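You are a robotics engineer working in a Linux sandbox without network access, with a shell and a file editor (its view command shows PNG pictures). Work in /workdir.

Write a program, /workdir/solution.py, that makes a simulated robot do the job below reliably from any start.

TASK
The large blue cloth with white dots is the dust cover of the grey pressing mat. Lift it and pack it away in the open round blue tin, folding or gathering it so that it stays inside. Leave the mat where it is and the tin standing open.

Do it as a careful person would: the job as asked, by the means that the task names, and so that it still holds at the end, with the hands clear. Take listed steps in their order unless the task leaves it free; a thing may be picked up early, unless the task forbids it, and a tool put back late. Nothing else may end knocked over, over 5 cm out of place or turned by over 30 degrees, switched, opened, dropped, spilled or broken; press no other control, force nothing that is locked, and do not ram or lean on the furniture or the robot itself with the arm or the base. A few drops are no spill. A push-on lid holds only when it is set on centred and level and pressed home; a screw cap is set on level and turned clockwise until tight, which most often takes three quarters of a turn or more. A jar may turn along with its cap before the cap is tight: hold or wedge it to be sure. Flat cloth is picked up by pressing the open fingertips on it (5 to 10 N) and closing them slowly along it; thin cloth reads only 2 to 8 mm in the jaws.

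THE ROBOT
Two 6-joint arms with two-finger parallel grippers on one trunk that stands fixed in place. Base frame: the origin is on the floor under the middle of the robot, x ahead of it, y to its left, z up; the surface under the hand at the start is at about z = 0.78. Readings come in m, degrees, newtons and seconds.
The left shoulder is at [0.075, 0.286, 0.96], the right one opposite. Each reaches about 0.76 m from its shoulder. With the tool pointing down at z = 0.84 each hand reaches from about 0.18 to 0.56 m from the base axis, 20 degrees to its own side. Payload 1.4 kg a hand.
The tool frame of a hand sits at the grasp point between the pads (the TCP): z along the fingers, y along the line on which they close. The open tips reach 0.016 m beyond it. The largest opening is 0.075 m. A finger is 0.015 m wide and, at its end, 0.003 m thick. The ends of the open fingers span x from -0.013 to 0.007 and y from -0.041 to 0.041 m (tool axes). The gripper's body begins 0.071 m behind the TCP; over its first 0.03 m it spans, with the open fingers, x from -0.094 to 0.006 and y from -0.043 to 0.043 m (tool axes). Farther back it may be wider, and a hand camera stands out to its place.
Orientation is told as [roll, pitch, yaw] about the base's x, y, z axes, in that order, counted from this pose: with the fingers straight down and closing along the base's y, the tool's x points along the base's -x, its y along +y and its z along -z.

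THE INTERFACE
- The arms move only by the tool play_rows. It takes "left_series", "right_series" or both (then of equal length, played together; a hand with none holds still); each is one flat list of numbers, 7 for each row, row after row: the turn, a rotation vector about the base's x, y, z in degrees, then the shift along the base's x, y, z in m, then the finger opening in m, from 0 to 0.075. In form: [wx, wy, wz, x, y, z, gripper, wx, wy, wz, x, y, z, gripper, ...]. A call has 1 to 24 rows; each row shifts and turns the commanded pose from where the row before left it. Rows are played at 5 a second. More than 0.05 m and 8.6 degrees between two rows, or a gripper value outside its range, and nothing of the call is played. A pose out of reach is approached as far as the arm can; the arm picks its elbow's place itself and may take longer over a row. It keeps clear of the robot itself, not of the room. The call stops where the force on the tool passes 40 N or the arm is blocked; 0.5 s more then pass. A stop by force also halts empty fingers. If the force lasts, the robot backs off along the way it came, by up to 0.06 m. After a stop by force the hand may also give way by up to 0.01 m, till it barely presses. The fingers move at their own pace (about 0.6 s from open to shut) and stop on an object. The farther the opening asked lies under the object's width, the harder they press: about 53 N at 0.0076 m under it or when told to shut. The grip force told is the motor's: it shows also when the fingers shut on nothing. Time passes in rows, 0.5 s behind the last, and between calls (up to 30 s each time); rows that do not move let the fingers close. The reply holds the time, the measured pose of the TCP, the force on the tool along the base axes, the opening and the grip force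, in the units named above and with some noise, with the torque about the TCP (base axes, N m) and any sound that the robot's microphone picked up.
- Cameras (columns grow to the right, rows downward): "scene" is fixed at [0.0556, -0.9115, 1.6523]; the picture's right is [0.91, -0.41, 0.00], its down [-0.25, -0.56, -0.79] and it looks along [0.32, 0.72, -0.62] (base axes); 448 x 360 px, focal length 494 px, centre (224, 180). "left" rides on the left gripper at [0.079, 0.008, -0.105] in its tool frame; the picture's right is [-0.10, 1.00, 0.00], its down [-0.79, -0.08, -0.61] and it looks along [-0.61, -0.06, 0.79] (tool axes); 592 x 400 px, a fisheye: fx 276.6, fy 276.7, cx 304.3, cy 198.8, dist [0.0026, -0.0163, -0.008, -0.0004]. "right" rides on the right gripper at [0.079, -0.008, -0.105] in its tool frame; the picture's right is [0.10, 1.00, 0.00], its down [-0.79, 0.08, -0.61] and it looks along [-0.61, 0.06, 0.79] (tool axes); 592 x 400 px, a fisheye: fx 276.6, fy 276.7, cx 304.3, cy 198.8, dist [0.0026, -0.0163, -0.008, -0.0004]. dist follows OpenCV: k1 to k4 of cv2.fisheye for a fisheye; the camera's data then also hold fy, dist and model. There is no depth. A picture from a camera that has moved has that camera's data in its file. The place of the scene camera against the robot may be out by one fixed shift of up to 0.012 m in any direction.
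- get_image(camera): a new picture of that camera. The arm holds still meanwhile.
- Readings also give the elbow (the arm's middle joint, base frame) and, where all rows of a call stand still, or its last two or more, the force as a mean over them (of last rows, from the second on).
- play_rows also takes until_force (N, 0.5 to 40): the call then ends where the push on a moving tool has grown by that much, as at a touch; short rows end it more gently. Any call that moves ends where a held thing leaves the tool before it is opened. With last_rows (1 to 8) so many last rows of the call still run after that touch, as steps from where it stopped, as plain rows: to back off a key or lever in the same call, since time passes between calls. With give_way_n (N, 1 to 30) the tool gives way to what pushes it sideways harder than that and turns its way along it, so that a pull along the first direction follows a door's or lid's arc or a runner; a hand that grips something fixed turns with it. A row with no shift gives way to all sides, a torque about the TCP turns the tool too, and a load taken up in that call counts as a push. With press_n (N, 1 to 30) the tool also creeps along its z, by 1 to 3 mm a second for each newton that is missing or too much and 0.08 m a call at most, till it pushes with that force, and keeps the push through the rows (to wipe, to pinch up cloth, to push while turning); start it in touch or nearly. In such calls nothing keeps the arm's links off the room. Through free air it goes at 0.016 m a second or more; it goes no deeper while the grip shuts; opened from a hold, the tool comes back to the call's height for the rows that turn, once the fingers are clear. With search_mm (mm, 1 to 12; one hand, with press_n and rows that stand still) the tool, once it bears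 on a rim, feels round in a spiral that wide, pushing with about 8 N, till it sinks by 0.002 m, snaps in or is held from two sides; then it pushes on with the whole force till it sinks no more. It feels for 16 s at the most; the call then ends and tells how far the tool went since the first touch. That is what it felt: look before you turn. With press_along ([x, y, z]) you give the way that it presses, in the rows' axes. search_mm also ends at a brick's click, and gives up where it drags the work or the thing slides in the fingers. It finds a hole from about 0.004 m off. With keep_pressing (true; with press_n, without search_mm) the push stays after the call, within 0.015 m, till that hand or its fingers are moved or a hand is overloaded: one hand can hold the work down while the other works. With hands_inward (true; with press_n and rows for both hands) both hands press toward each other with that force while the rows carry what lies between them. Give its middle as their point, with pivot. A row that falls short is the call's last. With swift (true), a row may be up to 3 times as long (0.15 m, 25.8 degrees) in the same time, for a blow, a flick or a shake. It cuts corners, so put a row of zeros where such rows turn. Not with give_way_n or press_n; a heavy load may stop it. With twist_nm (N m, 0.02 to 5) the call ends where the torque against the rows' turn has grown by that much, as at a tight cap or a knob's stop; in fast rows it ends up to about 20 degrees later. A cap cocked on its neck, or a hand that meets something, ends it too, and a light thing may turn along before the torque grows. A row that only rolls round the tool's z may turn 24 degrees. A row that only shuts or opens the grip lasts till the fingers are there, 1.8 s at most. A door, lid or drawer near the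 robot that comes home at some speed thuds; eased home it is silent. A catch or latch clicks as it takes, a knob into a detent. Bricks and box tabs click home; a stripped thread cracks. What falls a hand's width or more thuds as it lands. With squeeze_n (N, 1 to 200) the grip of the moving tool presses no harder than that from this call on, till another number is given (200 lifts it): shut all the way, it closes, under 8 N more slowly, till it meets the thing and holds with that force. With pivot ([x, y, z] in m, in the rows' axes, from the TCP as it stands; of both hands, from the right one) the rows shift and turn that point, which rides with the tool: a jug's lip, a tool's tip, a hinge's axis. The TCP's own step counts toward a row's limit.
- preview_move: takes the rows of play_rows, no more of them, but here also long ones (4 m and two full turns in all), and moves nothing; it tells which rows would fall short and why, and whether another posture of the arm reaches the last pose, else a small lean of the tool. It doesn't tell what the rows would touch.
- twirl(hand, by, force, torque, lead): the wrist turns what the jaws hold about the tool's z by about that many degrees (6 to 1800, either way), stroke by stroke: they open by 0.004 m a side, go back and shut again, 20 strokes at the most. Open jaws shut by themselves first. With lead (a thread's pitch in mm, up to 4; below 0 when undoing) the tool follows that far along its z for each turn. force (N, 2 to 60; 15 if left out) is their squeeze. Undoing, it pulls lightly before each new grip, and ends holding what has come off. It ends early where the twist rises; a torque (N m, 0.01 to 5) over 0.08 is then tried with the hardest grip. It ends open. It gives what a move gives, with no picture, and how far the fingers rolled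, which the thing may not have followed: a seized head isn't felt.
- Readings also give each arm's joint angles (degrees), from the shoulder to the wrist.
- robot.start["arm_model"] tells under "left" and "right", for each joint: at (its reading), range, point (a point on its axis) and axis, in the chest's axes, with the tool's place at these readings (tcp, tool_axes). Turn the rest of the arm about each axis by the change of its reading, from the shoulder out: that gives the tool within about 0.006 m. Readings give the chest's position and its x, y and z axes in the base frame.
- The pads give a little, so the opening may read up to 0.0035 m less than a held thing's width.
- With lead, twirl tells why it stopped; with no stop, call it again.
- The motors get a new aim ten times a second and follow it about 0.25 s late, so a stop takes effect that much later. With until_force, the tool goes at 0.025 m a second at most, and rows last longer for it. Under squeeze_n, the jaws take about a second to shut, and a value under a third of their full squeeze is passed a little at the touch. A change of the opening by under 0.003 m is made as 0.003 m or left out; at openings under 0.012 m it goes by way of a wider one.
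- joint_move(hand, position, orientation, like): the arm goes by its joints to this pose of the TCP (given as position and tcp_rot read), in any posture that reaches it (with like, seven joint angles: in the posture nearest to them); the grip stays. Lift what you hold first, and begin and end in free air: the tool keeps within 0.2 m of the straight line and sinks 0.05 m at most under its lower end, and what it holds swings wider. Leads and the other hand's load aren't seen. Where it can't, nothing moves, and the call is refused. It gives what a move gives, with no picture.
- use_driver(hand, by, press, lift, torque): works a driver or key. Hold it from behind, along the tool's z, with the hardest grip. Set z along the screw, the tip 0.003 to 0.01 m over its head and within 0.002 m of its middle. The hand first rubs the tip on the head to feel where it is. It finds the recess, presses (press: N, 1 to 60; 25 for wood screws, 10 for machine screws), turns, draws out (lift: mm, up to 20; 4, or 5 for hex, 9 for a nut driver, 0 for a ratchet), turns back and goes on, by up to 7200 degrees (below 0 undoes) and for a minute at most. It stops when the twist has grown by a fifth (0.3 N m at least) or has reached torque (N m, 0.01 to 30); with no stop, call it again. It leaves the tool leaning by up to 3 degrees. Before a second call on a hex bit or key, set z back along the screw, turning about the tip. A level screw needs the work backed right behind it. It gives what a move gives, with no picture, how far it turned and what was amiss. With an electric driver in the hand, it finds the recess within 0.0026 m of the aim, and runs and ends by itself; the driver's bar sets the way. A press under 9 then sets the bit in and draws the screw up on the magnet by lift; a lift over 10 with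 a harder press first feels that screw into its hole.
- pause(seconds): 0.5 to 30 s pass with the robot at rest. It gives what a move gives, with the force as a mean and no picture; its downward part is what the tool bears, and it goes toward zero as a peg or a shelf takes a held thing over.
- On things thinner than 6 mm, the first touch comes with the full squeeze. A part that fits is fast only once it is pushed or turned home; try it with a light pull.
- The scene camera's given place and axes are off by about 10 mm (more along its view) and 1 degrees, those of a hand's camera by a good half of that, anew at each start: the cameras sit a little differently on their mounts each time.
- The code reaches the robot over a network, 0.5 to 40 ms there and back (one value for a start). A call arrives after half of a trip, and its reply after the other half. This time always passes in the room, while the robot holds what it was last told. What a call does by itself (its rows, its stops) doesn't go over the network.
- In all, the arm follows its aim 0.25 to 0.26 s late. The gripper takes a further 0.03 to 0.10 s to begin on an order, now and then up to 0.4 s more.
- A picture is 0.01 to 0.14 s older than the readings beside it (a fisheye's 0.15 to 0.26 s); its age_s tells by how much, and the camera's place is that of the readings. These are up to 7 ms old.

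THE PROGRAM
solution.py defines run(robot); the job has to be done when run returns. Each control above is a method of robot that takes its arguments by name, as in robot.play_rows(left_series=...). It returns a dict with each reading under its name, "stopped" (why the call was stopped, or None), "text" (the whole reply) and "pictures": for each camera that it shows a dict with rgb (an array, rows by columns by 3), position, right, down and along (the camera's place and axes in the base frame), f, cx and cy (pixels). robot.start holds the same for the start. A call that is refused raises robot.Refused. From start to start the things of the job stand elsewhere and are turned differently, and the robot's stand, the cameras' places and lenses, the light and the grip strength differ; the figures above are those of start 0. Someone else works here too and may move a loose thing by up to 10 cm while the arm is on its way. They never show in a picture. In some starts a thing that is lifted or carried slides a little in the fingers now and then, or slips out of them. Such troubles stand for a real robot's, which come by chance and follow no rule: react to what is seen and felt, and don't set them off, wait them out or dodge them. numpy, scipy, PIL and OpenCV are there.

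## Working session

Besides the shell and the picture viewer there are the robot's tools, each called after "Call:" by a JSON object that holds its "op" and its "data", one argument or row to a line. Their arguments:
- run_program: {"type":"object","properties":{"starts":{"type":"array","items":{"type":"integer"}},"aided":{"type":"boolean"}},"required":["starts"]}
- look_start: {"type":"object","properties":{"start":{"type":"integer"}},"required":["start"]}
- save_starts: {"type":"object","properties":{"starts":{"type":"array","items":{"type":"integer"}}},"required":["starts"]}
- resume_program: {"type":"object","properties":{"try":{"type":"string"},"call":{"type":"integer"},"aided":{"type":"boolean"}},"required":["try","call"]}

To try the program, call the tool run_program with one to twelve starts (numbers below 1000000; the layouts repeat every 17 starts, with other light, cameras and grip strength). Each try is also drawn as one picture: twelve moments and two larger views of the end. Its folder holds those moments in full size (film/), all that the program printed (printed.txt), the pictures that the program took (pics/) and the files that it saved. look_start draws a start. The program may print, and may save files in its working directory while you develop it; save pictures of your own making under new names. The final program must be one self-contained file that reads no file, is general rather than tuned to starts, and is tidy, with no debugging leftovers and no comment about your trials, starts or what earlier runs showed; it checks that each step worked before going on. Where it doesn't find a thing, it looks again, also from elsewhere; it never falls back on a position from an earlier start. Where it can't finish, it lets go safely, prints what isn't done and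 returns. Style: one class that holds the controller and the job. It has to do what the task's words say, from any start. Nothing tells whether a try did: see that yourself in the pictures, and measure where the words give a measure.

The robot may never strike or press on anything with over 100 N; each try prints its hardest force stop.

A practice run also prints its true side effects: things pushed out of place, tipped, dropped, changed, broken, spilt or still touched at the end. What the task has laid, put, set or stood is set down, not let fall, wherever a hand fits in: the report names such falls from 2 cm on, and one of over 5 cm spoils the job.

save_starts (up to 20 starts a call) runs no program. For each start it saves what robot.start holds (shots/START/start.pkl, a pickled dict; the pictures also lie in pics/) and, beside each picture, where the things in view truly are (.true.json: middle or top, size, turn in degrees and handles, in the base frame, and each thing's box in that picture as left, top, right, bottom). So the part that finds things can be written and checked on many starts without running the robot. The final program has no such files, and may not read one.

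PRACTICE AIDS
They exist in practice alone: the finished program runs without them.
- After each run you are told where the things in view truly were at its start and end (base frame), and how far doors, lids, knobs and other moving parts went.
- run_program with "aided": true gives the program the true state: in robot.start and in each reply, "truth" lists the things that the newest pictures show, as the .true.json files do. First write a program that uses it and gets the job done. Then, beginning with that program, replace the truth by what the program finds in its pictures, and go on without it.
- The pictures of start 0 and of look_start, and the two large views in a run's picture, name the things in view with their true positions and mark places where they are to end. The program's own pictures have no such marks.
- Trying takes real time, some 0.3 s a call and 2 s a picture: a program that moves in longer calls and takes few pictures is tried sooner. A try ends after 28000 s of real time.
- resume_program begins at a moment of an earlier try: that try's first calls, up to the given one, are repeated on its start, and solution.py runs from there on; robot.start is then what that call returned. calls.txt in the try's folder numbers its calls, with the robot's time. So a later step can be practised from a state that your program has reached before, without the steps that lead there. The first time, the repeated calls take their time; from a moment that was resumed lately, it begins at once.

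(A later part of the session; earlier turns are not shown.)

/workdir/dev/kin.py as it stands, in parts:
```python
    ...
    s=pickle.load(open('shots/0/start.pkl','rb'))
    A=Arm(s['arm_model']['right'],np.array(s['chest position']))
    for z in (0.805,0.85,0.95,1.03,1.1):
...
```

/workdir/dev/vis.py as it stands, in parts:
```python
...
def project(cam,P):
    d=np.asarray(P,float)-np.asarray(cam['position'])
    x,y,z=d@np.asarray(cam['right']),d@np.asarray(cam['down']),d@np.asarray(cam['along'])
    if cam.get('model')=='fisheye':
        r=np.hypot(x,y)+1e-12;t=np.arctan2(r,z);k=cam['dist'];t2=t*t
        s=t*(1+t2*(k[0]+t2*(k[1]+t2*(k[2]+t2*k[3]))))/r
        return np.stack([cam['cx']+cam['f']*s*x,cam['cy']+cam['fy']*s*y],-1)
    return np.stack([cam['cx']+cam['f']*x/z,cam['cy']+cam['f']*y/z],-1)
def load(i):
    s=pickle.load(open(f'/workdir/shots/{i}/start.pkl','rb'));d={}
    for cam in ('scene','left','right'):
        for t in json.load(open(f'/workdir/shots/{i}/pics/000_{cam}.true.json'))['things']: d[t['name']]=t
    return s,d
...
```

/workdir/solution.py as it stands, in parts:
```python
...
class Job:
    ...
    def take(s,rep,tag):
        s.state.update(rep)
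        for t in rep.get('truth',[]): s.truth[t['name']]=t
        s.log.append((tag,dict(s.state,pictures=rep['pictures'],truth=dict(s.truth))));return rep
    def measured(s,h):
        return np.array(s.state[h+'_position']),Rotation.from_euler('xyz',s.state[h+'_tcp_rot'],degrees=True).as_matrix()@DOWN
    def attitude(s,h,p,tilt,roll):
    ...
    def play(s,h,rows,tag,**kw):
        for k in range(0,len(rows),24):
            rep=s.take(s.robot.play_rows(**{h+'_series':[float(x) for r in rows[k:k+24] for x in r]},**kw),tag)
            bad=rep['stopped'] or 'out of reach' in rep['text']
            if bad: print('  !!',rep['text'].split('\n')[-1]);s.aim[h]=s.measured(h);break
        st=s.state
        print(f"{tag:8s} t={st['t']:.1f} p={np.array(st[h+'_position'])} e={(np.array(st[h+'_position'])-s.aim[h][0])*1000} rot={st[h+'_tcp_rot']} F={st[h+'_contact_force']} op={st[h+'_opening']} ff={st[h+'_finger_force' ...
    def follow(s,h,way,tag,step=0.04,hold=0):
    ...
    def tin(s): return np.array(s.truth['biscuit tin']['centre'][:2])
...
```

View /workdir/dev/o.png

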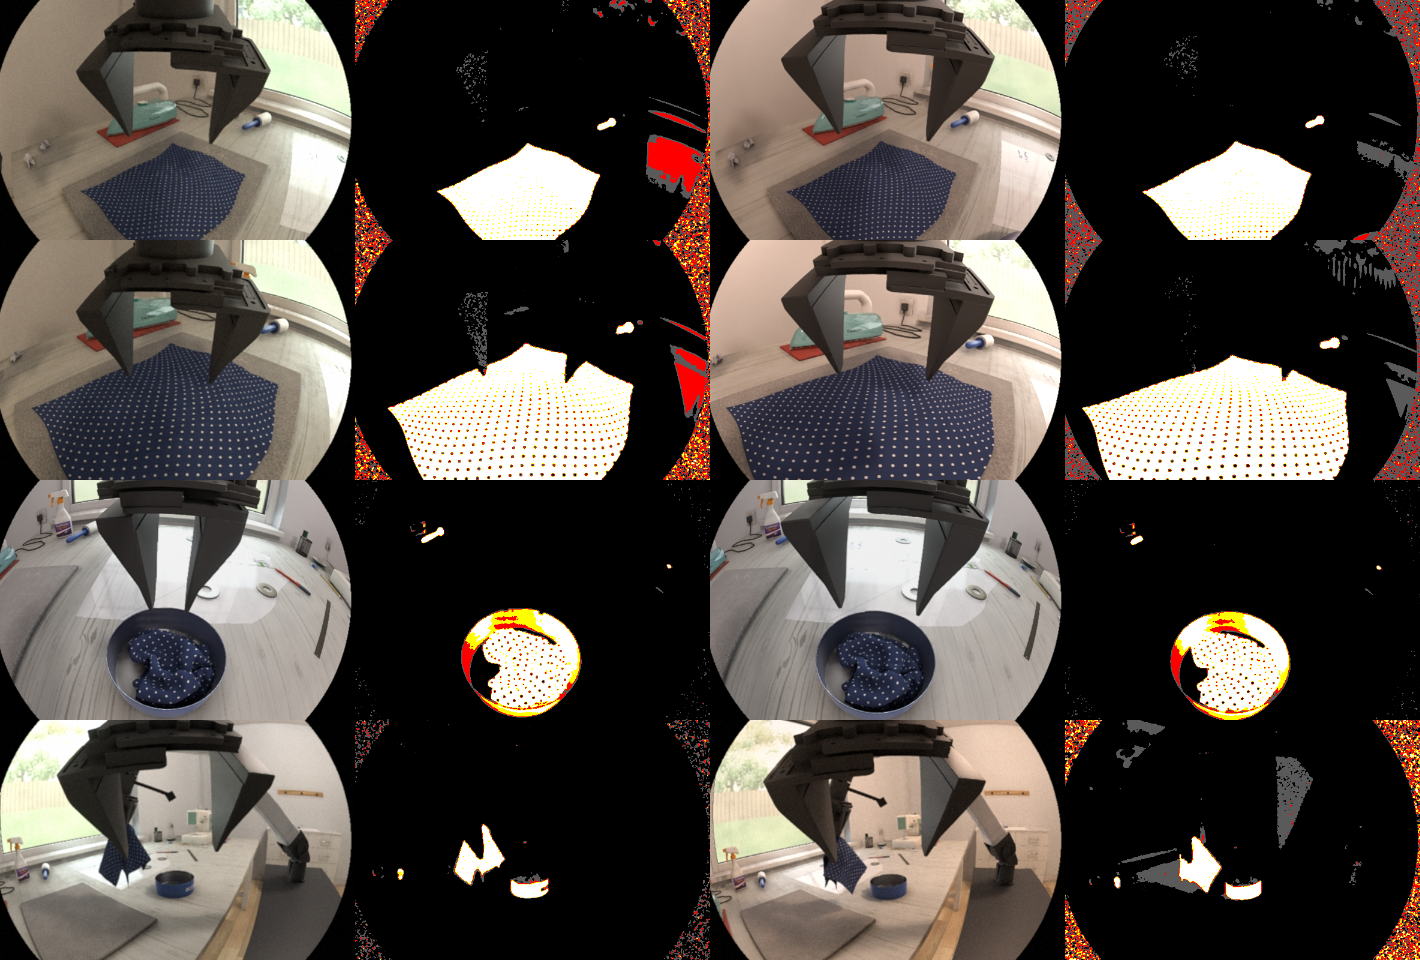

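```bash
cd /workdir; cat > dev/core.py <<'E'
"""Pack the dotted cloth away in the open round tin.

One hand pinches the cloth in its middle, lifts it and lowers it into the tin on a
spiral, so that the rim sweeps every corner inward. The other hand's camera watches
the tin and the hanging cloth from the side.
"""
from types import SimpleNamespace

import cv2
import numpy as np
from scipy.spatial.transform import Rotation

# Sizes and heights, in m.
TABLE = 0.78
CLOTH_LEVEL = TABLE + 0.014
TIN_RADIUS = 0.068
TIN_HEIGHT = 0.05
RIM = TABLE + TIN_HEIGHT
CLEAR = RIM + 0.07              # TCP height at which the fingers pass over the tin
HIGHEST = 1.17
FARTHEST = 0.615                # farthest pinch, from the arm's own base axis
OPEN = 0.075
WORK_AREA = (0.16, 0.86, -0.72, 0.72)
CELL = 0.004

# The arm in its own vertical plane.
SHOULDER = (0.02, 0.96)
UPPER_ARM, FOREARM = 0.264, 0.252
WRIST_TO_TCP, TCP_OFFSET = 0.24, 0.044
FINGERS_DOWN = np.diag([-1.0, 1.0, -1.0])

BLUE = 0.28                     # least blueness of cloth and tin
GOOD_FIT = 0.6                  # least score of a tin that counts as seen
TRIES = 8


class Setback(Exception):
    """A step did not work out."""


def unit(vector):
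    return vector / max(np.linalg.norm(vector), 1e-9)


def circle(count):
    angle = np.linspace(0, 2 * np.pi, count, endpoint=False)
    return np.c_[np.cos(angle), np.sin(angle), np.zeros(count)]


def least_tilt(radius, height, roll=0.0):
    """Least outward tilt of the tool (degrees) that leaves elbow and wrist some room."""
    tilt = np.radians(np.arange(0, 75, 0.25))
    offset = TCP_OFFSET * np.cos(np.radians(roll))
    out = radius - SHOULDER[0] - WRIST_TO_TCP * np.sin(tilt) + offset * np.cos(tilt)
    up = height - SHOULDER[1] + WRIST_TO_TCP * np.cos(tilt) + offset * np.sin(tilt)
    span = np.hypot(out, up)
    bend = (span ** 2 + FOREARM ** 2 - UPPER_ARM ** 2) / (2 * span * FOREARM)
    forearm_slope = np.arctan2(up, out) - np.arccos(np.clip(bend, -1, 1))
    possible = (span < 0.503) & (forearm_slope < tilt)
    return np.degrees(tilt[np.argmax(possible)] if possible.any() else tilt[-1])


def make_view(picture, pivot, heading, error):
    """A picture with its colour maps.

    The true camera differs from the told one by `error`: a shift of the scene (x, y, z)
    and a lean about `pivot`, round the level direction `heading` and across it.
    """
    rgb = cv2.GaussianBlur(picture["rgb"].astype(np.float32), (0, 0), 0.8)
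    rows, columns = np.indices(rgb.shape[:2])
    valid = np.ones(rgb.shape[:2], bool)
    if picture.get("model") == "fisheye":
        valid = np.hypot(columns - picture["cx"], rows - picture["cy"]) < 1.04 * picture["f"]
    log = np.log(rgb + 8)
    light = log.mean(axis=2)
    tint = log - light[..., None]
    tint -= np.median(tint[valid & (light >= np.median(light[valid]))], axis=0)
    blue = np.minimum(tint[..., 2] - tint[..., 0], 1.4 * (tint[..., 2] - tint[..., 1]))
    blue[(rgb.min(axis=2) > 180) | ~valid] = 0
    return SimpleNamespace(
        picture=picture, light=light, blue=blue, valid=valid, pivot=pivot, error=error.copy(),
        position=np.array(picture["position"], float),
        axes=np.array([picture[key] for key in ("right", "down", "along")], float),
        lean_axes=np.array([[heading[0], heading[1], 0], [-heading[1], heading[0], 0]]))


def lean_matrix(view, error):
    return Rotation.from_rotvec(error[..., 3:] @ view.lean_axes).as_matrix()


def project(view, points, error=None):
    """Pixels of base-frame points; with rows of `error`, one row of points for each."""
    error = view.error if error is None else error
    told = (points + error[..., None, :3] - view.pivot) @ lean_matrix(view, error) + view.pivot
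    x, y, z = np.moveaxis((told - view.position) @ view.axes.T, -1, 0)
    lens = view.picture
    if lens.get("model") == "fisheye":
        off_axis = np.hypot(x, y) + 1e-9
        angle = np.minimum(np.arctan2(off_axis, z), 1.5)
        scale = angle * np.polyval([*lens["dist"][::-1], 1], angle ** 2) / off_axis
    else:
        scale = 1 / np.maximum(z, 1e-3)
    return np.stack([lens["cx"] + lens["f"] * scale * x,
                     lens["cy"] + lens.get("fy", lens["f"]) * scale * y], axis=-1).astype(np.float32)


def sample(view, image, points, error=None):
    """Values of `image` at a 2-D array of points; NaN outside the picture."""
    return cv2.remap(image, project(view, points, error), None, cv2.INTER_LINEAR,
                     borderMode=cv2.BORDER_CONSTANT, borderValue=(np.nan,) * 4)


def pixels_per_metre(view, place):
    return view.picture["f"] / np.linalg.norm(view.position - [*place, RIM])


def edge_maps(view, blur):
    maps = cv2.GaussianBlur(np.dstack([0.7 * view.light, view.blue]), (0, 0), blur)
    maps[~view.valid] = np.nan
    return maps


def tin_scores(view, maps, places, errors, gap):
    """How well tins at `places` explain the outline, near rim and blue wall (0 to 1)."""
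    outward = circle(48)
    feet = np.c_[places, np.full(len(places), TABLE)]

    def ring(radius, height):
        return sample(view, maps, feet[:, None] + outward * radius + [0, 0, height], errors)

    def step(height):
        return ring(TIN_RADIUS + gap, height) - ring(TIN_RADIUS - gap, height)

    facing = (view.position - feet) @ outward.T - TIN_RADIUS
    near, wall_shows = facing > 0.012, facing > 0.04
    rim = step(TIN_HEIGHT)
    outline = np.where(near[..., None], step(0), rim)
    outline = np.tanh(np.maximum(outline[..., 0] - outline[..., 1], 0) / 0.3)
    rim = np.tanh(np.hypot(rim[..., 0], rim[..., 1]) / 0.3)
    wall = np.clip(ring(TIN_RADIUS, TIN_HEIGHT / 2)[..., 1] / 0.4, 0, 1)
    total = np.nan_to_num(outline, nan=0.2) + np.nan_to_num(rim) * near + np.nan_to_num(wall) * wall_shows
    return total.sum(axis=1) / (len(outward) + near.sum(axis=1) + wall_shows.sum(axis=1))


def fit_tin(view, guess, doubt):
    """Fit the tin near `guess`, with the camera's height and lean free by `doubt` (m, rad)."""
    random = np.random.default_rng(0)
    spread = np.array([0.015, 0.015, doubt[0], doubt[1], doubt[1]])
    arm = view.position - view.pivot
    turn = lean_matrix(view, view.error)

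    def decode(trials):
        # A trial's first two numbers fix a line of sight; a lean slides the tin along it.
        errors = view.error + np.c_[np.zeros((len(trials), 2)), trials[:, 2:]]
        rims = np.c_[trials[:, :2], np.full(len(trials), RIM)]
        sight = (rims + view.error[:3] - view.pivot) @ turn - arm
        turns = lean_matrix(view, errors)
        eyes, sight = turns @ arm + view.pivot - errors[:, :3], np.einsum("nij,nj->ni", turns, sight)
        return (eyes + sight * ((RIM - eyes[:, 2]) / np.minimum(sight[:, 2], -0.01))[:, None])[:, :2], errors

    mean, covariance = np.array([*guess, 0, 0, 0]), np.diag(spread ** 2)
    scale = pixels_per_metre(view, guess)
    for gap in np.maximum([0.01, 0.006, 0.003, 0.0015], 1.2 / scale):
        maps = edge_maps(view, 0.5 * gap * scale)
        for _ in range(5):
            trials = random.multivariate_normal(mean, covariance, 300)
            scores = tin_scores(view, maps, *decode(trials), gap)
            scores -= 0.004 * ((trials / spread)[:, 2:] ** 2).sum(axis=1)
            best = trials[np.argsort(-scores)[:40]]
            covariance = 0.3 * covariance + 0.7 * (best - mean).T @ (best - mean) / len(best)
            mean = best.mean(axis=0)
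        covariance *= 1.5
    places, errors = decode(mean[None])
    return SimpleNamespace(place=places[0], error=errors[0],
                           score=tin_scores(view, maps, places, errors, gap)[0])


def table_grid(cell, height):
    x, y = np.meshgrid(np.arange(*WORK_AREA[:2], cell), np.arange(*WORK_AREA[2:], cell), indexing="ij")
    return np.dstack([x, y, np.full(x.shape, height)])


def search_tin(view, doubt):
    """The best fit of the tin anywhere on the work area."""
    places = table_grid(0.01, TABLE)[..., :2].reshape(-1, 2)
    scores = tin_scores(view, edge_maps(view, 2.5), places, view.error, 0.01)
    fits = []
    for _ in range(3):
        peak = places[np.argmax(scores)]
        scores[np.linalg.norm(places - peak, axis=1) < TIN_RADIUS] = 0
        fits.append(fit_tin(view, peak, doubt))
    return max(fits, key=lambda fit: fit.score)


def tin_outline(view, place, margin):
    """Mask of the pixels that a tin at `place` covers, grown by `margin`."""
    ring = circle(60) * (TIN_RADIUS + margin) + [*place, TABLE]
    pixels = project(view, np.r_[ring, ring + [0, 0, TIN_HEIGHT]])
    mask = np.zeros(view.blue.shape, np.uint8)
    cv2.fillConvexPoly(mask, cv2.convexHull(np.rint(pixels).astype(np.int32)), 1)
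    return mask > 0


def blue_mask(view, without=None):
    """1 on blue things, dots filled in, 0 elsewhere and NaN outside the lens."""
    mask = cv2.morphologyEx((view.blue > BLUE).astype(np.uint8), cv2.MORPH_CLOSE, np.ones((5, 5)))
    if without is not None:
        mask[without] = 0
    return np.where(view.valid, mask, np.nan).astype(np.float32)


def blue_share(view, centre, radius):
    """Share of the visible part of a level disc that is blue."""
    radii = radius * np.sqrt(np.linspace(0.02, 1, 12))
    values = sample(view, blue_mask(view), np.asarray(centre) + radii[:, None, None] * circle(24))
    seen = np.isfinite(values)
    return values[seen].mean() if seen.any() else 0.0


def cloth_on_table(view, tin):
    """The largest blue patch beside the tin: its cells, their depth within it, its area."""
    grid = table_grid(CELL, CLOTH_LEVEL)
    blue = sample(view, blue_mask(view, tin_outline(view, tin, 0.008)), grid) > 0.5
    count, labels, stats, _ = cv2.connectedComponentsWithStats(blue.astype(np.uint8))
    if count < 2:
        return None
    patch = labels == 1 + np.argmax(stats[1:, cv2.CC_STAT_AREA])
    depth = cv2.distanceTransform(patch.astype(np.uint8), cv2.DIST_L2, 3) * CELL
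    if depth.max() < 0.02:
        return None
    return SimpleNamespace(cells=grid[patch][:, :2], depth=depth[patch], area=patch.sum() * CELL ** 2)


def overhang_area(view, tin):
    """Area (m2) of the cloth that shows beyond the tin's outline, close to it."""
    beyond = tin_outline(view, tin, 0.04) & (blue_mask(view, tin_outline(view, tin, 0.003)) == 1)
    beyond = cv2.morphologyEx(beyond.astype(np.uint8), cv2.MORPH_OPEN, np.ones((3, 3)))
    return beyond.sum() / pixels_per_metre(view, tin) ** 2


def hanging_length(view, grasp, tin):
    """How far the cloth hangs below the point `grasp` in a side view; 0 if none does."""
    across = np.cross(unit((grasp - view.position) * [1, 1, 0]), [0, 0, 1])
    drops, sideways = np.arange(0, 0.42, CELL), np.arange(-0.14, 0.14, CELL)
    sheet = grasp + drops[:, None, None] * [0, 0, -1] + sideways[:, None] * across
    blue = sample(view, blue_mask(view, tin_outline(view, tin, 0.004)), sheet) > 0.5
    _, labels = cv2.connectedComponents(blue.astype(np.uint8))
    at_hand = np.unique(labels[drops < 0.09][:, np.abs(sideways) < 0.07])
    rows = np.isin(labels, at_hand[at_hand > 0]).any(axis=1)
    return drops[rows].max() if rows.any() else 0.0


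class ClothPacker:
    """Controller of both arms, and the job."""

    def __init__(self, robot):
        self.robot = robot
        self.readings = dict(robot.start)
        hands = ("left", "right")
        self.base = {hand: np.array(robot.start["arm_model"][hand]["point"][0][:2]) for hand in hands}
        self.aim = {hand: self.pose(hand) for hand in hands}
        self.angles = {hand: (0.0, 0.0) for hand in hands}
        self.grip = {hand: OPEN for hand in hands}
        self.error = {camera: np.zeros(5) for camera in (*hands, "scene")}
        self.watcher, self.worker = hands
        self.tin = None
        self.picked_at = None

    # ---- Moving

    def pose(self, hand):
        turn = Rotation.from_euler("xyz", self.readings[hand + "_tcp_rot"], degrees=True)
        return np.array(self.readings[hand + "_position"]), turn.as_matrix() @ FINGERS_DOWN

    def outward(self, hand, place):
        return unit(place[:2] - self.base[hand])

    def radius(self, hand, place):
        return np.linalg.norm(place[..., :2] - self.base[hand], axis=-1)

    def attitude(self, hand, point, tilt, roll):
        """Tool axes in the arm's plane, tilted outward by `tilt` or as reach needs, then rolled."""
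        radius, (x, y) = self.radius(hand, point), self.outward(hand, point)
        azimuth = np.arctan2(y, x) + np.arcsin(TCP_OFFSET * np.sin(np.radians(roll)) / radius)
        angles = np.degrees(azimuth), -max(tilt, least_tilt(radius, point[2], roll)), roll
        return Rotation.from_euler("ZYZ", angles, degrees=True).as_matrix() @ FINGERS_DOWN

    def play(self, hand, rows):
        for first in range(0, len(rows), 24):
            series = [float(value) for row in rows[first:first + 24] for value in row]
            try:
                reply = self.robot.play_rows(**{hand + "_series": series})
                self.readings.update(reply)
                trouble = reply["stopped"] or ("out of reach" in reply["text"] and "out of reach")
            except self.robot.Refused as refusal:
                trouble = str(refusal)
            if trouble:
                self.aim[hand] = self.pose(hand)
                raise Setback(f"the {hand} hand's move ended early: {trouble}")

    def follow(self, hand, waypoints, rest=0):
        """Pass through (point, tilt, roll) waypoints, then stand for `rest` rows."""
        point, axes = self.aim[hand]
        rows = []
        for next_point, tilt, roll in waypoints:
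            next_axes = self.attitude(hand, next_point, tilt, roll)
            turn = Rotation.from_matrix(next_axes @ axes.T).as_rotvec(degrees=True)
            shift = next_point - point
            count = int(max(np.linalg.norm(shift) / 0.049, np.linalg.norm(turn) / 8.4)) + 1
            rows += [[*(turn / count), *(shift / count), self.grip[hand]]] * count
            point, axes = next_point, next_axes
        self.aim[hand], self.angles[hand] = (point, axes), waypoints[-1][1:]
        self.play(hand, rows + [[0] * 6 + [self.grip[hand]]] * rest)

    def move(self, hand, place, height, tilt=0.0, roll=0.0, step=0.04, rest=0):
        """Go in a straight line, by `step` a row."""
        start = np.array([*self.aim[hand][0], *self.angles[hand]])
        change = np.array([*place, height, tilt, roll]) - start
        count = int(max(np.linalg.norm(change[:3]) / step, abs(change[3]) / 6, abs(change[4]) / 7)) + 1
        stages = [start + change * index / count for index in range(1, count + 1)]
        self.follow(hand, [(stage[:3], stage[3], stage[4]) for stage in stages], rest)

    def rise(self, height=CLEAR):
        point = self.aim[self.worker][0]
        if point[2] < height:
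            self.move(self.worker, point[:2], height, *self.angles[self.worker], step=0.025)

    def set_grip(self, *openings):
        self.grip[self.worker] = openings[-1]
        self.play(self.worker, [[0] * 6 + [opening] for opening in openings])

    # ---- Looking

    def look(self, camera):
        reply = self.robot.get_image(camera=camera)
        self.readings.update(reply)
        picture = reply["pictures"][camera]
        if camera == "scene":
            return make_view(picture, np.array(picture["position"]), (1, 0), self.error[camera])
        tcp = self.pose(camera)[0]
        return make_view(picture, tcp, self.outward(camera, tcp), self.error[camera])

    def sweep(self):
        """Views of the work area from ever other places."""
        yield self.look("scene")
        for hand, sideways in ((self.worker, 20), (self.worker, -20), (self.worker, 45), (self.watcher, 0)):
            azimuth = np.radians(sideways) * -np.sign(self.base[hand][1])
            self.rise()
            place = self.base[hand] + 0.24 * np.array([np.cos(azimuth), np.sin(azimuth)])
            self.move(hand, place, 1.03, tilt=15, rest=2)
            yield self.look(hand)
        yield self.look("scene")

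    def find_tin(self):
        for view in self.sweep():
            fit = search_tin(view, (0.01, 0.05 if view.picture.get("model") == "fisheye" else 0.02))
            if fit.score > GOOD_FIT:
                self.tin = fit.place
                return
        raise Setback("the tin is nowhere to be seen")

    def view_tin(self, roll=0.0):
        """Measure the tin from just above it, where the hand's lean hardly matters."""
        hand = self.worker
        for _ in range(3):
            back = Rotation.from_euler("z", roll, degrees=True).apply([*self.outward(hand, self.tin), 0])
            planned = self.tin
            self.rise()
            self.move(hand, planned - 0.03 * back[:2], RIM + 0.1, tilt=8, roll=roll, rest=2)
            view = self.look(hand)
            doubt = (0.006, 0.03) if self.error[hand].any() else (0.01, 0.06)
            fit = fit_tin(view, self.tin, doubt)
            if fit.score < GOOD_FIT:
                fit = search_tin(view, doubt)
            if fit.score > GOOD_FIT:
                self.tin = fit.place
                if np.linalg.norm(self.tin - planned) < 0.025:
                    view.error = self.error[hand] = fit.error
                    return view
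            elif self.error[hand].any() and blue_share(view, [*self.tin, RIM], TIN_RADIUS) > 0.5:
                return view
            else:
                self.find_tin()
        raise Setback("the tin can't be measured from above")

    def post_watcher(self):
        """Aim the other hand's camera at the tin and match it to the working hand's measure."""
        hand = self.watcher
        for height in (1.05, 1.08, 1.02):
            self.move(hand, self.base[hand] + 0.28 * self.outward(hand, self.tin), height, tilt=50, rest=2)
            self.view_tin()
            self.error[hand] = np.zeros(5)
            fit = search_tin(self.look(hand), (0.01, 0.06))
            if fit.score > GOOD_FIT and np.linalg.norm(fit.place - self.tin) < 0.08:
                self.error[hand] = fit.error + [*(fit.place - self.tin), 0, 0, 0]
                return
        raise Setback("the tin can't be seen from the side")

    def tin_has_moved(self):
        """Check the tin's place from the side, and take over a new one."""
        view = self.look(self.watcher)
        fit = fit_tin(view, self.tin, (1e-4, 1e-4))
        if fit.score < GOOD_FIT:
            fit = search_tin(view, (1e-4, 1e-4))
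        moved = fit.score > GOOD_FIT and np.linalg.norm(fit.place - self.tin) > 0.012
        if moved:
            self.tin = fit.place
        return moved

    def find_cloth(self, view):
        """Map the cloth that lies outside the tin, from a place that shows all of it."""
        hand = self.worker
        patch, elsewhere = cloth_on_table(view, self.tin), self.sweep()
        for _ in range(8):
            if patch is None:
                view = next(elsewhere, None)
                if view is None:
                    break
                patch = cloth_on_table(view, self.tin)
                continue
            expected = patch.cells.mean(axis=0)
            radius = np.clip(self.radius(hand, expected) - 0.2, 0.2, 0.5)
            self.move(hand, self.base[hand] + radius * self.outward(hand, expected), 1.01, tilt=24, rest=2)
            patch = cloth_on_table(self.look(hand), self.tin)
            if patch is not None and np.linalg.norm(patch.cells.mean(axis=0) - expected) < 0.05:
                return patch
        raise Setback("the cloth is nowhere to be seen")

    def holds_cloth(self):
        if self.readings[self.worker + "_opening"] > 0.001:
            return True
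        under_tips = self.pose(self.worker)[0] - [0, 0, 0.03]
        return blue_share(self.look(self.worker), under_tips, 0.012) > 0.4

    def filled(self, view):
        return blue_share(view, [*self.tin, TABLE + 0.025], 0.05)

    def is_packed(self):
        """Seen from two sides, the cloth is in the tin and none of it shows beyond the rim."""
        for roll in (60, -60):
            view = self.view_tin(roll)
            if self.filled(view) < 0.3 or overhang_area(view, self.tin) > 3e-5:
                return False
        return True

    # ---- The job

    def pinch(self, place, opening):
        """Press the open fingertips on the cloth and close them slowly."""
        hand = self.worker
        tilt = max(10, least_tilt(self.radius(hand, place), RIM))
        self.grip[hand] = opening
        self.move(hand, place, CLEAR - 0.02, tilt, rest=1)
        if blue_share(self.look(hand), [*place, CLOTH_LEVEL], 0.025) < 0.4:
            raise Setback("the cloth is not under the fingers")
        # The joints are soft: an aim some way under the surface makes the push.
        self.move(hand, place, TABLE + 0.005, tilt, step=0.015, rest=1)
        self.move(hand, place, np.clip(self.pose(hand)[0][2] - 0.035, TABLE - 0.02, TABLE), tilt, rest=1)
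        self.picked_at = place
        self.set_grip(*np.arange(opening - 0.015, 0.005, -0.015), 0.0)

    def pick(self):
        """Take the cloth near its middle, from the table or from within the tin."""
        hand = self.worker
        view = self.view_tin()
        if self.filled(view) > 0.45:
            self.pinch(self.tin - 0.008 * self.outward(hand, self.tin), 0.055)
            return
        patch = self.find_cloth(view)
        middle = patch.cells.mean(axis=0)
        cost = (np.linalg.norm(patch.cells - middle, axis=1)
                + 5 * np.maximum(0.02 - patch.depth, 0)
                + 5 * np.maximum(0.135 - np.linalg.norm(patch.cells - self.tin, axis=1), 0)
                + 20 * np.maximum(self.radius(hand, patch.cells) - FARTHEST - 0.012, 0))
        spot = patch.cells[np.argmin(cost)]
        if self.radius(hand, spot) > FARTHEST + 0.03:
            raise Setback("the cloth is out of reach")
        radius = min(self.radius(hand, spot) - 0.012, FARTHEST)
        self.pinch(self.base[hand] + radius * self.outward(hand, spot), OPEN)

    def lift(self):
        """Raise the cloth until it hangs clear of the rim's level; return the hand's height."""
        hand = self.worker
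        outward = self.outward(hand, self.picked_at)
        place = self.base[hand] + min(self.radius(hand, self.picked_at), 0.56) * outward
        self.move(hand, (place + self.picked_at) / 2, CLEAR, *self.angles[hand], step=0.02)
        height = RIM + 0.21
        while True:
            self.move(hand, place, height, tilt=20, step=0.03, rest=2)
            if not self.holds_cloth():
                raise Setback("the cloth is not in the fingers")
            grasp = self.pose(hand)[0]
            short = RIM + 0.01 - (grasp[2] - hanging_length(self.look(self.watcher), grasp, self.tin))
            if short <= 0 or height >= HIGHEST:
                return height
            height = min(height + short + 0.01, HIGHEST)

    def circle_down(self, top, bottom):
        """One turn round the tin's axis, wide while the fingers are well above the rim."""
        hand = self.worker
        outward = self.outward(hand, self.tin)
        across = np.array([-outward[1], outward[0]])
        waypoints = []
        for part in np.arange(1, 17) / 16:
            height = top + (bottom - top) * part
            width = np.interp(height, [RIM + 0.015, RIM + 0.075], [0.028, 0.055])
            offset = -np.cos(2 * np.pi * part) * outward - np.sin(2 * np.pi * part) * across
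            waypoints.append((np.array([*(self.tin + width * offset), height]), 8.0, 0.0))
        self.follow(hand, waypoints)

    def wind_in(self, top):
        """Lower the cloth on a spiral; begin it anew if the tin has been moved."""
        hand = self.worker
        levels = np.linspace(top, RIM + 0.02, int((top - RIM) / 0.025) + 1)
        for _ in range(3):
            self.tin_has_moved()
            self.move(hand, self.tin - 0.055 * self.outward(hand, self.tin), top, tilt=8, step=0.025)
            for upper, lower in zip(levels, levels[1:]):
                if self.tin_has_moved():
                    self.rise(top)
                    break
                self.circle_down(upper, lower)
                if not self.holds_cloth():
                    raise Setback("the cloth has slipped out of the fingers")
            else:
                return
        raise Setback("the tin does not stay in its place")

    def set_down(self):
        hand = self.worker
        middle = self.tin - 0.008 * self.outward(hand, self.tin)
        self.move(hand, middle, RIM + 0.015, tilt=8, step=0.02)
        self.move(hand, middle, TABLE + 0.025, tilt=8, step=0.012)
        self.set_grip(0.03)
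        self.picked_at = None
        self.rise()

    def pat(self, roll):
        """Push the folds down with the open fingertips."""
        hand = self.worker
        self.grip[hand] = 0.055
        self.view_tin(roll)
        self.move(hand, self.tin, RIM + 0.04, tilt=5, roll=roll)
        self.move(hand, self.tin, TABLE + 0.022, tilt=5, roll=roll, step=0.02, rest=1)
        self.rise()

    def let_go(self):
        """Lay down what the hand still holds where it was taken, open the hand and raise it."""
        hand = self.worker
        if self.picked_at is not None and self.holds_cloth():
            self.rise(RIM + 0.21)
            self.move(hand, self.picked_at, self.aim[hand][0][2], tilt=10, step=0.025)
            self.move(hand, self.picked_at, TABLE + 0.045, tilt=10, step=0.015)
        self.picked_at = None
        self.set_grip(0.04)
        self.rise()

    def prepare(self):
        self.find_tin()
        if self.radius(self.watcher, self.tin) < self.radius(self.worker, self.tin):
            self.watcher, self.worker = self.worker, self.watcher
        self.post_watcher()

    def pack(self):
        self.pick()
        self.wind_in(self.lift())
        self.set_down()
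        self.pat(80)
        if not self.is_packed():
            raise Setback("some of the cloth is outside the tin")

    def withdraw(self):
        hand = self.worker
        self.let_go()
        self.move(hand, self.base[hand] + [0.24, 0], 1.02, tilt=10)

    def attempt(self, step):
        """Run a step; return what went wrong, or None."""
        try:
            step()
        except Setback as setback:
            print(f"{step.__name__}: {setback}")
            return setback
        return None

    def run(self):
        for step, tries in ((self.prepare, 2), (self.pack, TRIES)):
            for _ in range(tries):
                problem = self.attempt(step)
                if problem is None:
                    break
                self.attempt(self.let_go)
            if problem is not None:
                break
        self.attempt(self.withdraw)
        print("The cloth is packed in the tin." if problem is None
              else f"Not done: the cloth is not packed in the tin ({problem}).")


def run(robot):
    ClothPacker(robot).run()
E
cat > dev/wrap.py <<'E'


# ================= development wrapper =================
import pickle as _pk, sys as _sys, traceback as _tb
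np.set_printoptions(precision=4, suppress=True, linewidth=200)
_LOG, _DBG, _T = [], [], {}
def _dbg(*a): _DBG.append(' '.join(str(x) for x in a))
def _caller():
    f = _sys._getframe(2); names = []
    while f:
        if isinstance(f.f_locals.get('self'), ClothPacker) and f.f_code.co_name not in ('play','follow','move','look','attempt','run','pack'): names.append(f.f_code.co_name)
        f = f.f_back
    return '<'.join(names[:2])
class _Proxy:
    def __init__(s, r): s.r = r; s.start = r.start; s.Refused = r.Refused; s.st = {}; s.keep(r.start, 'start')
    def keep(s, rep, tag):
        s.st.update(rep)
        for t in rep.get('truth', []): _T[t['name']] = t
        _LOG.append((tag, dict(s.st, pictures=rep['pictures'], truth=dict(_T))))
    def get_image(s, **k):
        rep = s.r.get_image(**k); s.keep(rep, 'pic:' + _caller())
        if 'dotted tie cloth' in _T and 'biscuit tin' in _T:
            t = _T['dotted tie cloth']; c = np.array(t['own_corners']); tin = _T['biscuit tin']['centre'][:2]
            _dbg(len(_LOG)-1, '  pic', k['camera'], 'cloth', t['centre'], 'top', t['top_z'], *[f"({np.hypot(*(p[:2]-tin)):.3f} {p[2]:.3f})" for p in c], 'tin', tin, _T['biscuit tin']['yaw'])
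        else: _dbg(len(_LOG)-1, '  pic', k['camera'])
        return rep
    def play_rows(s, **k):
        rep = s.r.play_rows(**k); tag = _caller(); s.keep(rep, tag); h = 'left' if 'left_series' in k else 'right'
        _dbg(len(_LOG)-1, f"{tag:22s} {h[0]} t={rep['t']:.1f} p={np.array(rep[h+'_position'])} e={np.round((np.array(rep[h+'_position'])-s.job.aim[h][0])*1000)} rot={rep[h+'_tcp_rot']} F={rep[h+'_contact_force']} op={rep[h+'_opening']} ff={rep[h+'_finger_force']}", rep['stopped'] or '')
        return rep
def _trace(name, show):
    f = globals()[name]
    def g(*a, **k):
        r = f(*a, **k); _dbg('     ', name, show(r)); return r
    globals()[name] = g
def _showfit(r):
    e = f" err={np.round((r.place-_T['biscuit tin']['centre'][:2])*1000)}" if 'biscuit tin' in _T else ''
    return f"{r.place}{e} dz={r.error[2]*1000:.0f} lean={np.degrees(r.error[3:]).round(1)} score={r.score:.2f}"
_trace('fit_tin', _showfit)
_trace('cloth_on_table', lambda r: r and f"{r.cells.mean(0)} area={r.area:.4f}")
for _n in ('blue_share', 'hanging_length'): _trace(_n, lambda r: f'{r:.3f}')
_trace('overhang_area', lambda r: f'{r*1e6:.0f} mm2')
_print = print
def print(*a): _dbg('##', *a); _print(*a)
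Job = ClothPacker
#HOOK
def run(robot):
    p = _Proxy(robot); p.job = Job(p)
    try: p.job.run()
    except Exception: _dbg(_tb.format_exc()); raise
    finally:
        _pk.dump(_LOG, open('log.pkl', 'wb')); open('dbg.txt', 'w').write('\n'.join(_DBG) + '\n')
E
cat > dev/build.sh <<'E'
#!/bin/bash
cd /workdir
python3 - "$1" <<'P'
import sys
w=open('dev/wrap.py').read()
if sys.argv[1]: w=w.replace('#HOOK',open(sys.argv[1]).read())
open('solution.py','w').write(open('dev/core.py').read()+w)
P
python3 -c "import solution"
E
chmod +x dev/build.sh; dev/build.sh
cat > dev/t3.py <<'E'
import time,sys
from vis import load
from core import *
np.set_printoptions(precision=0,suppress=True)
import core
for i in range(34):
    s,d=load(i);p=s['pictures']['scene'];t=np.array(d['biscuit tin']['centre'][:2]);t0=time.time()
    v=make_view(p,np.array(p['position']),(1,0),np.zeros(5))
    fits=[];f0=core.fit_tin
    core.fit_tin=lambda *a:(fits.append(f0(*a)),fits[-1])[1]
    f=search_tin(v,(0.01,0.02));core.fit_tin=f0;c=cloth_on_table(v,f.place)
    print(i,(f.place-t)*1000,[round(float(x.score),2) for x in fits],c and ((c.cells.mean(0)-d['dotted tie cloth']['centre'][:2])*1000,round(float(c.area),3)),end=' | ' if i%2==0 else '\n')
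print(time.time()-t0)
E
cd dev; python3 t3.py
```

```text
0 [-8. 35.] [0.81, 0.55, 0.31] (array([ 3., -7.]), 0.041) | 1 [-26.  25.] [0.83, 0.51, 0.52] (array([-5., 16.]), 0.058)
2 [-24.  13.] [0.72, 0.56, 0.59] (array([ -1., -16.]), 0.055) | 3 [-20. -10.] [0.9, 0.53, 0.53] (array([15., -5.]), 0.057)
4 [-1. 16.] [0.76, 0.5, 0.56] (array([19., -5.]), 0.056) | 5 [-9. -7.] [0.82, 0.55, 0.52] (array([-12.,   1.]), 0.062)
6 [-17.  15.] [0.87, 0.58, 0.57] (array([-11.,  18.]), 0.058) | 7 [-21.  11.] [0.78, 0.52, 0.47] (array([-1., -5.]), 0.045)
8 [ -3. -16.] [0.87, 0.59, 0.53] (array([ 6., -0.]), 0.053) | 9 [-19.   9.] [0.73, 0.55, 0.52] (array([ -4., -10.]), 0.057)
10 [ 7. 27.] [0.73, 0.47, 0.49] (array([ 28., -15.]), 0.036) | 11 [23. 11.] [0.82, 0.57, 0.6] (array([33., 14.]), 0.06)
12 [11. 20.] [0.73, 0.54, 0.4] (array([73., -8.]), 0.03) | 13 [ 2. -6.] [0.89, 0.56, 0.52] (array([15.,  1.]), 0.061)
14 [-23.  24.] [0.84, 0.53, 0.53] (array([ 7., 15.]), 0.058) | 15 [-27. -31.] [0.84, 0.59, 0.51] (array([-2., -5.]), 0.056)
16 [-23.   1.] [0.87, 0.56, 0.53] (array([-7.,  1.]), 0.059) | 17 [ -9. -26.] [0.85, 0.55, 0.57] (array([2., 1.]), 0.051)
18 [ -2. -17.] [0.87, 0.54, 0.58] (array([-4., -8.]), 0.062) | 19 [-20. -12.] [0.89, 0.53, 0.52] (array([-7., -3.]), 0.059)
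20 [-11.  -1.] [0.86, 0.49, 0.58] (array([ 6., -1.]), 0.059) | 21 [-17. -10.] [0.88, 0.58, 0.53] (array([ 1., -6.]), 0.058)
22 [-29. -20.] [0.84, 0.58, 0.55] (array([ -5., -14.]), 0.055) | 23 [ -2. -10.] [0.83, 0.52, 0.6] (array([ 2., -7.]), 0.059)
24 [-30.  -1.] [0.85, 0.54, 0.52] (array([-5., 11.]), 0.059) | 25 [  9. -18.] [0.8, 0.56, 0.52] (array([25., -8.]), 0.057)
26 [ 1. 13.] [0.83, 0.52, 0.55] (array([ 3., 23.]), 0.062) | 27 [-18.  -3.] [0.81, 0.5, 0.53] (array([6., 0.]), 0.057)
28 [-22.   7.] [0.84, 0.56, 0.61] (array([-22.,  11.]), 0.062) | 29 [-15. -11.] [0.75, 0.54, 0.57] (array([ -1., -12.]), 0.058)
30 [-8. -8.] [0.7, 0.54, 0.48] (array([  0., -30.]), 0.057) | 31 [-7. -3.] [0.8, 0.53, 0.57] (array([-0.,  1.]), 0.053)
32 [-23.  -9.] [0.87, 0.59, 0.53] (array([5., 3.]), 0.055) | 33 [-14.  -3.] [0.89, 0.51, 0.56] (array([ 7., -8.]), 0.057)
1.4753212928771973
```

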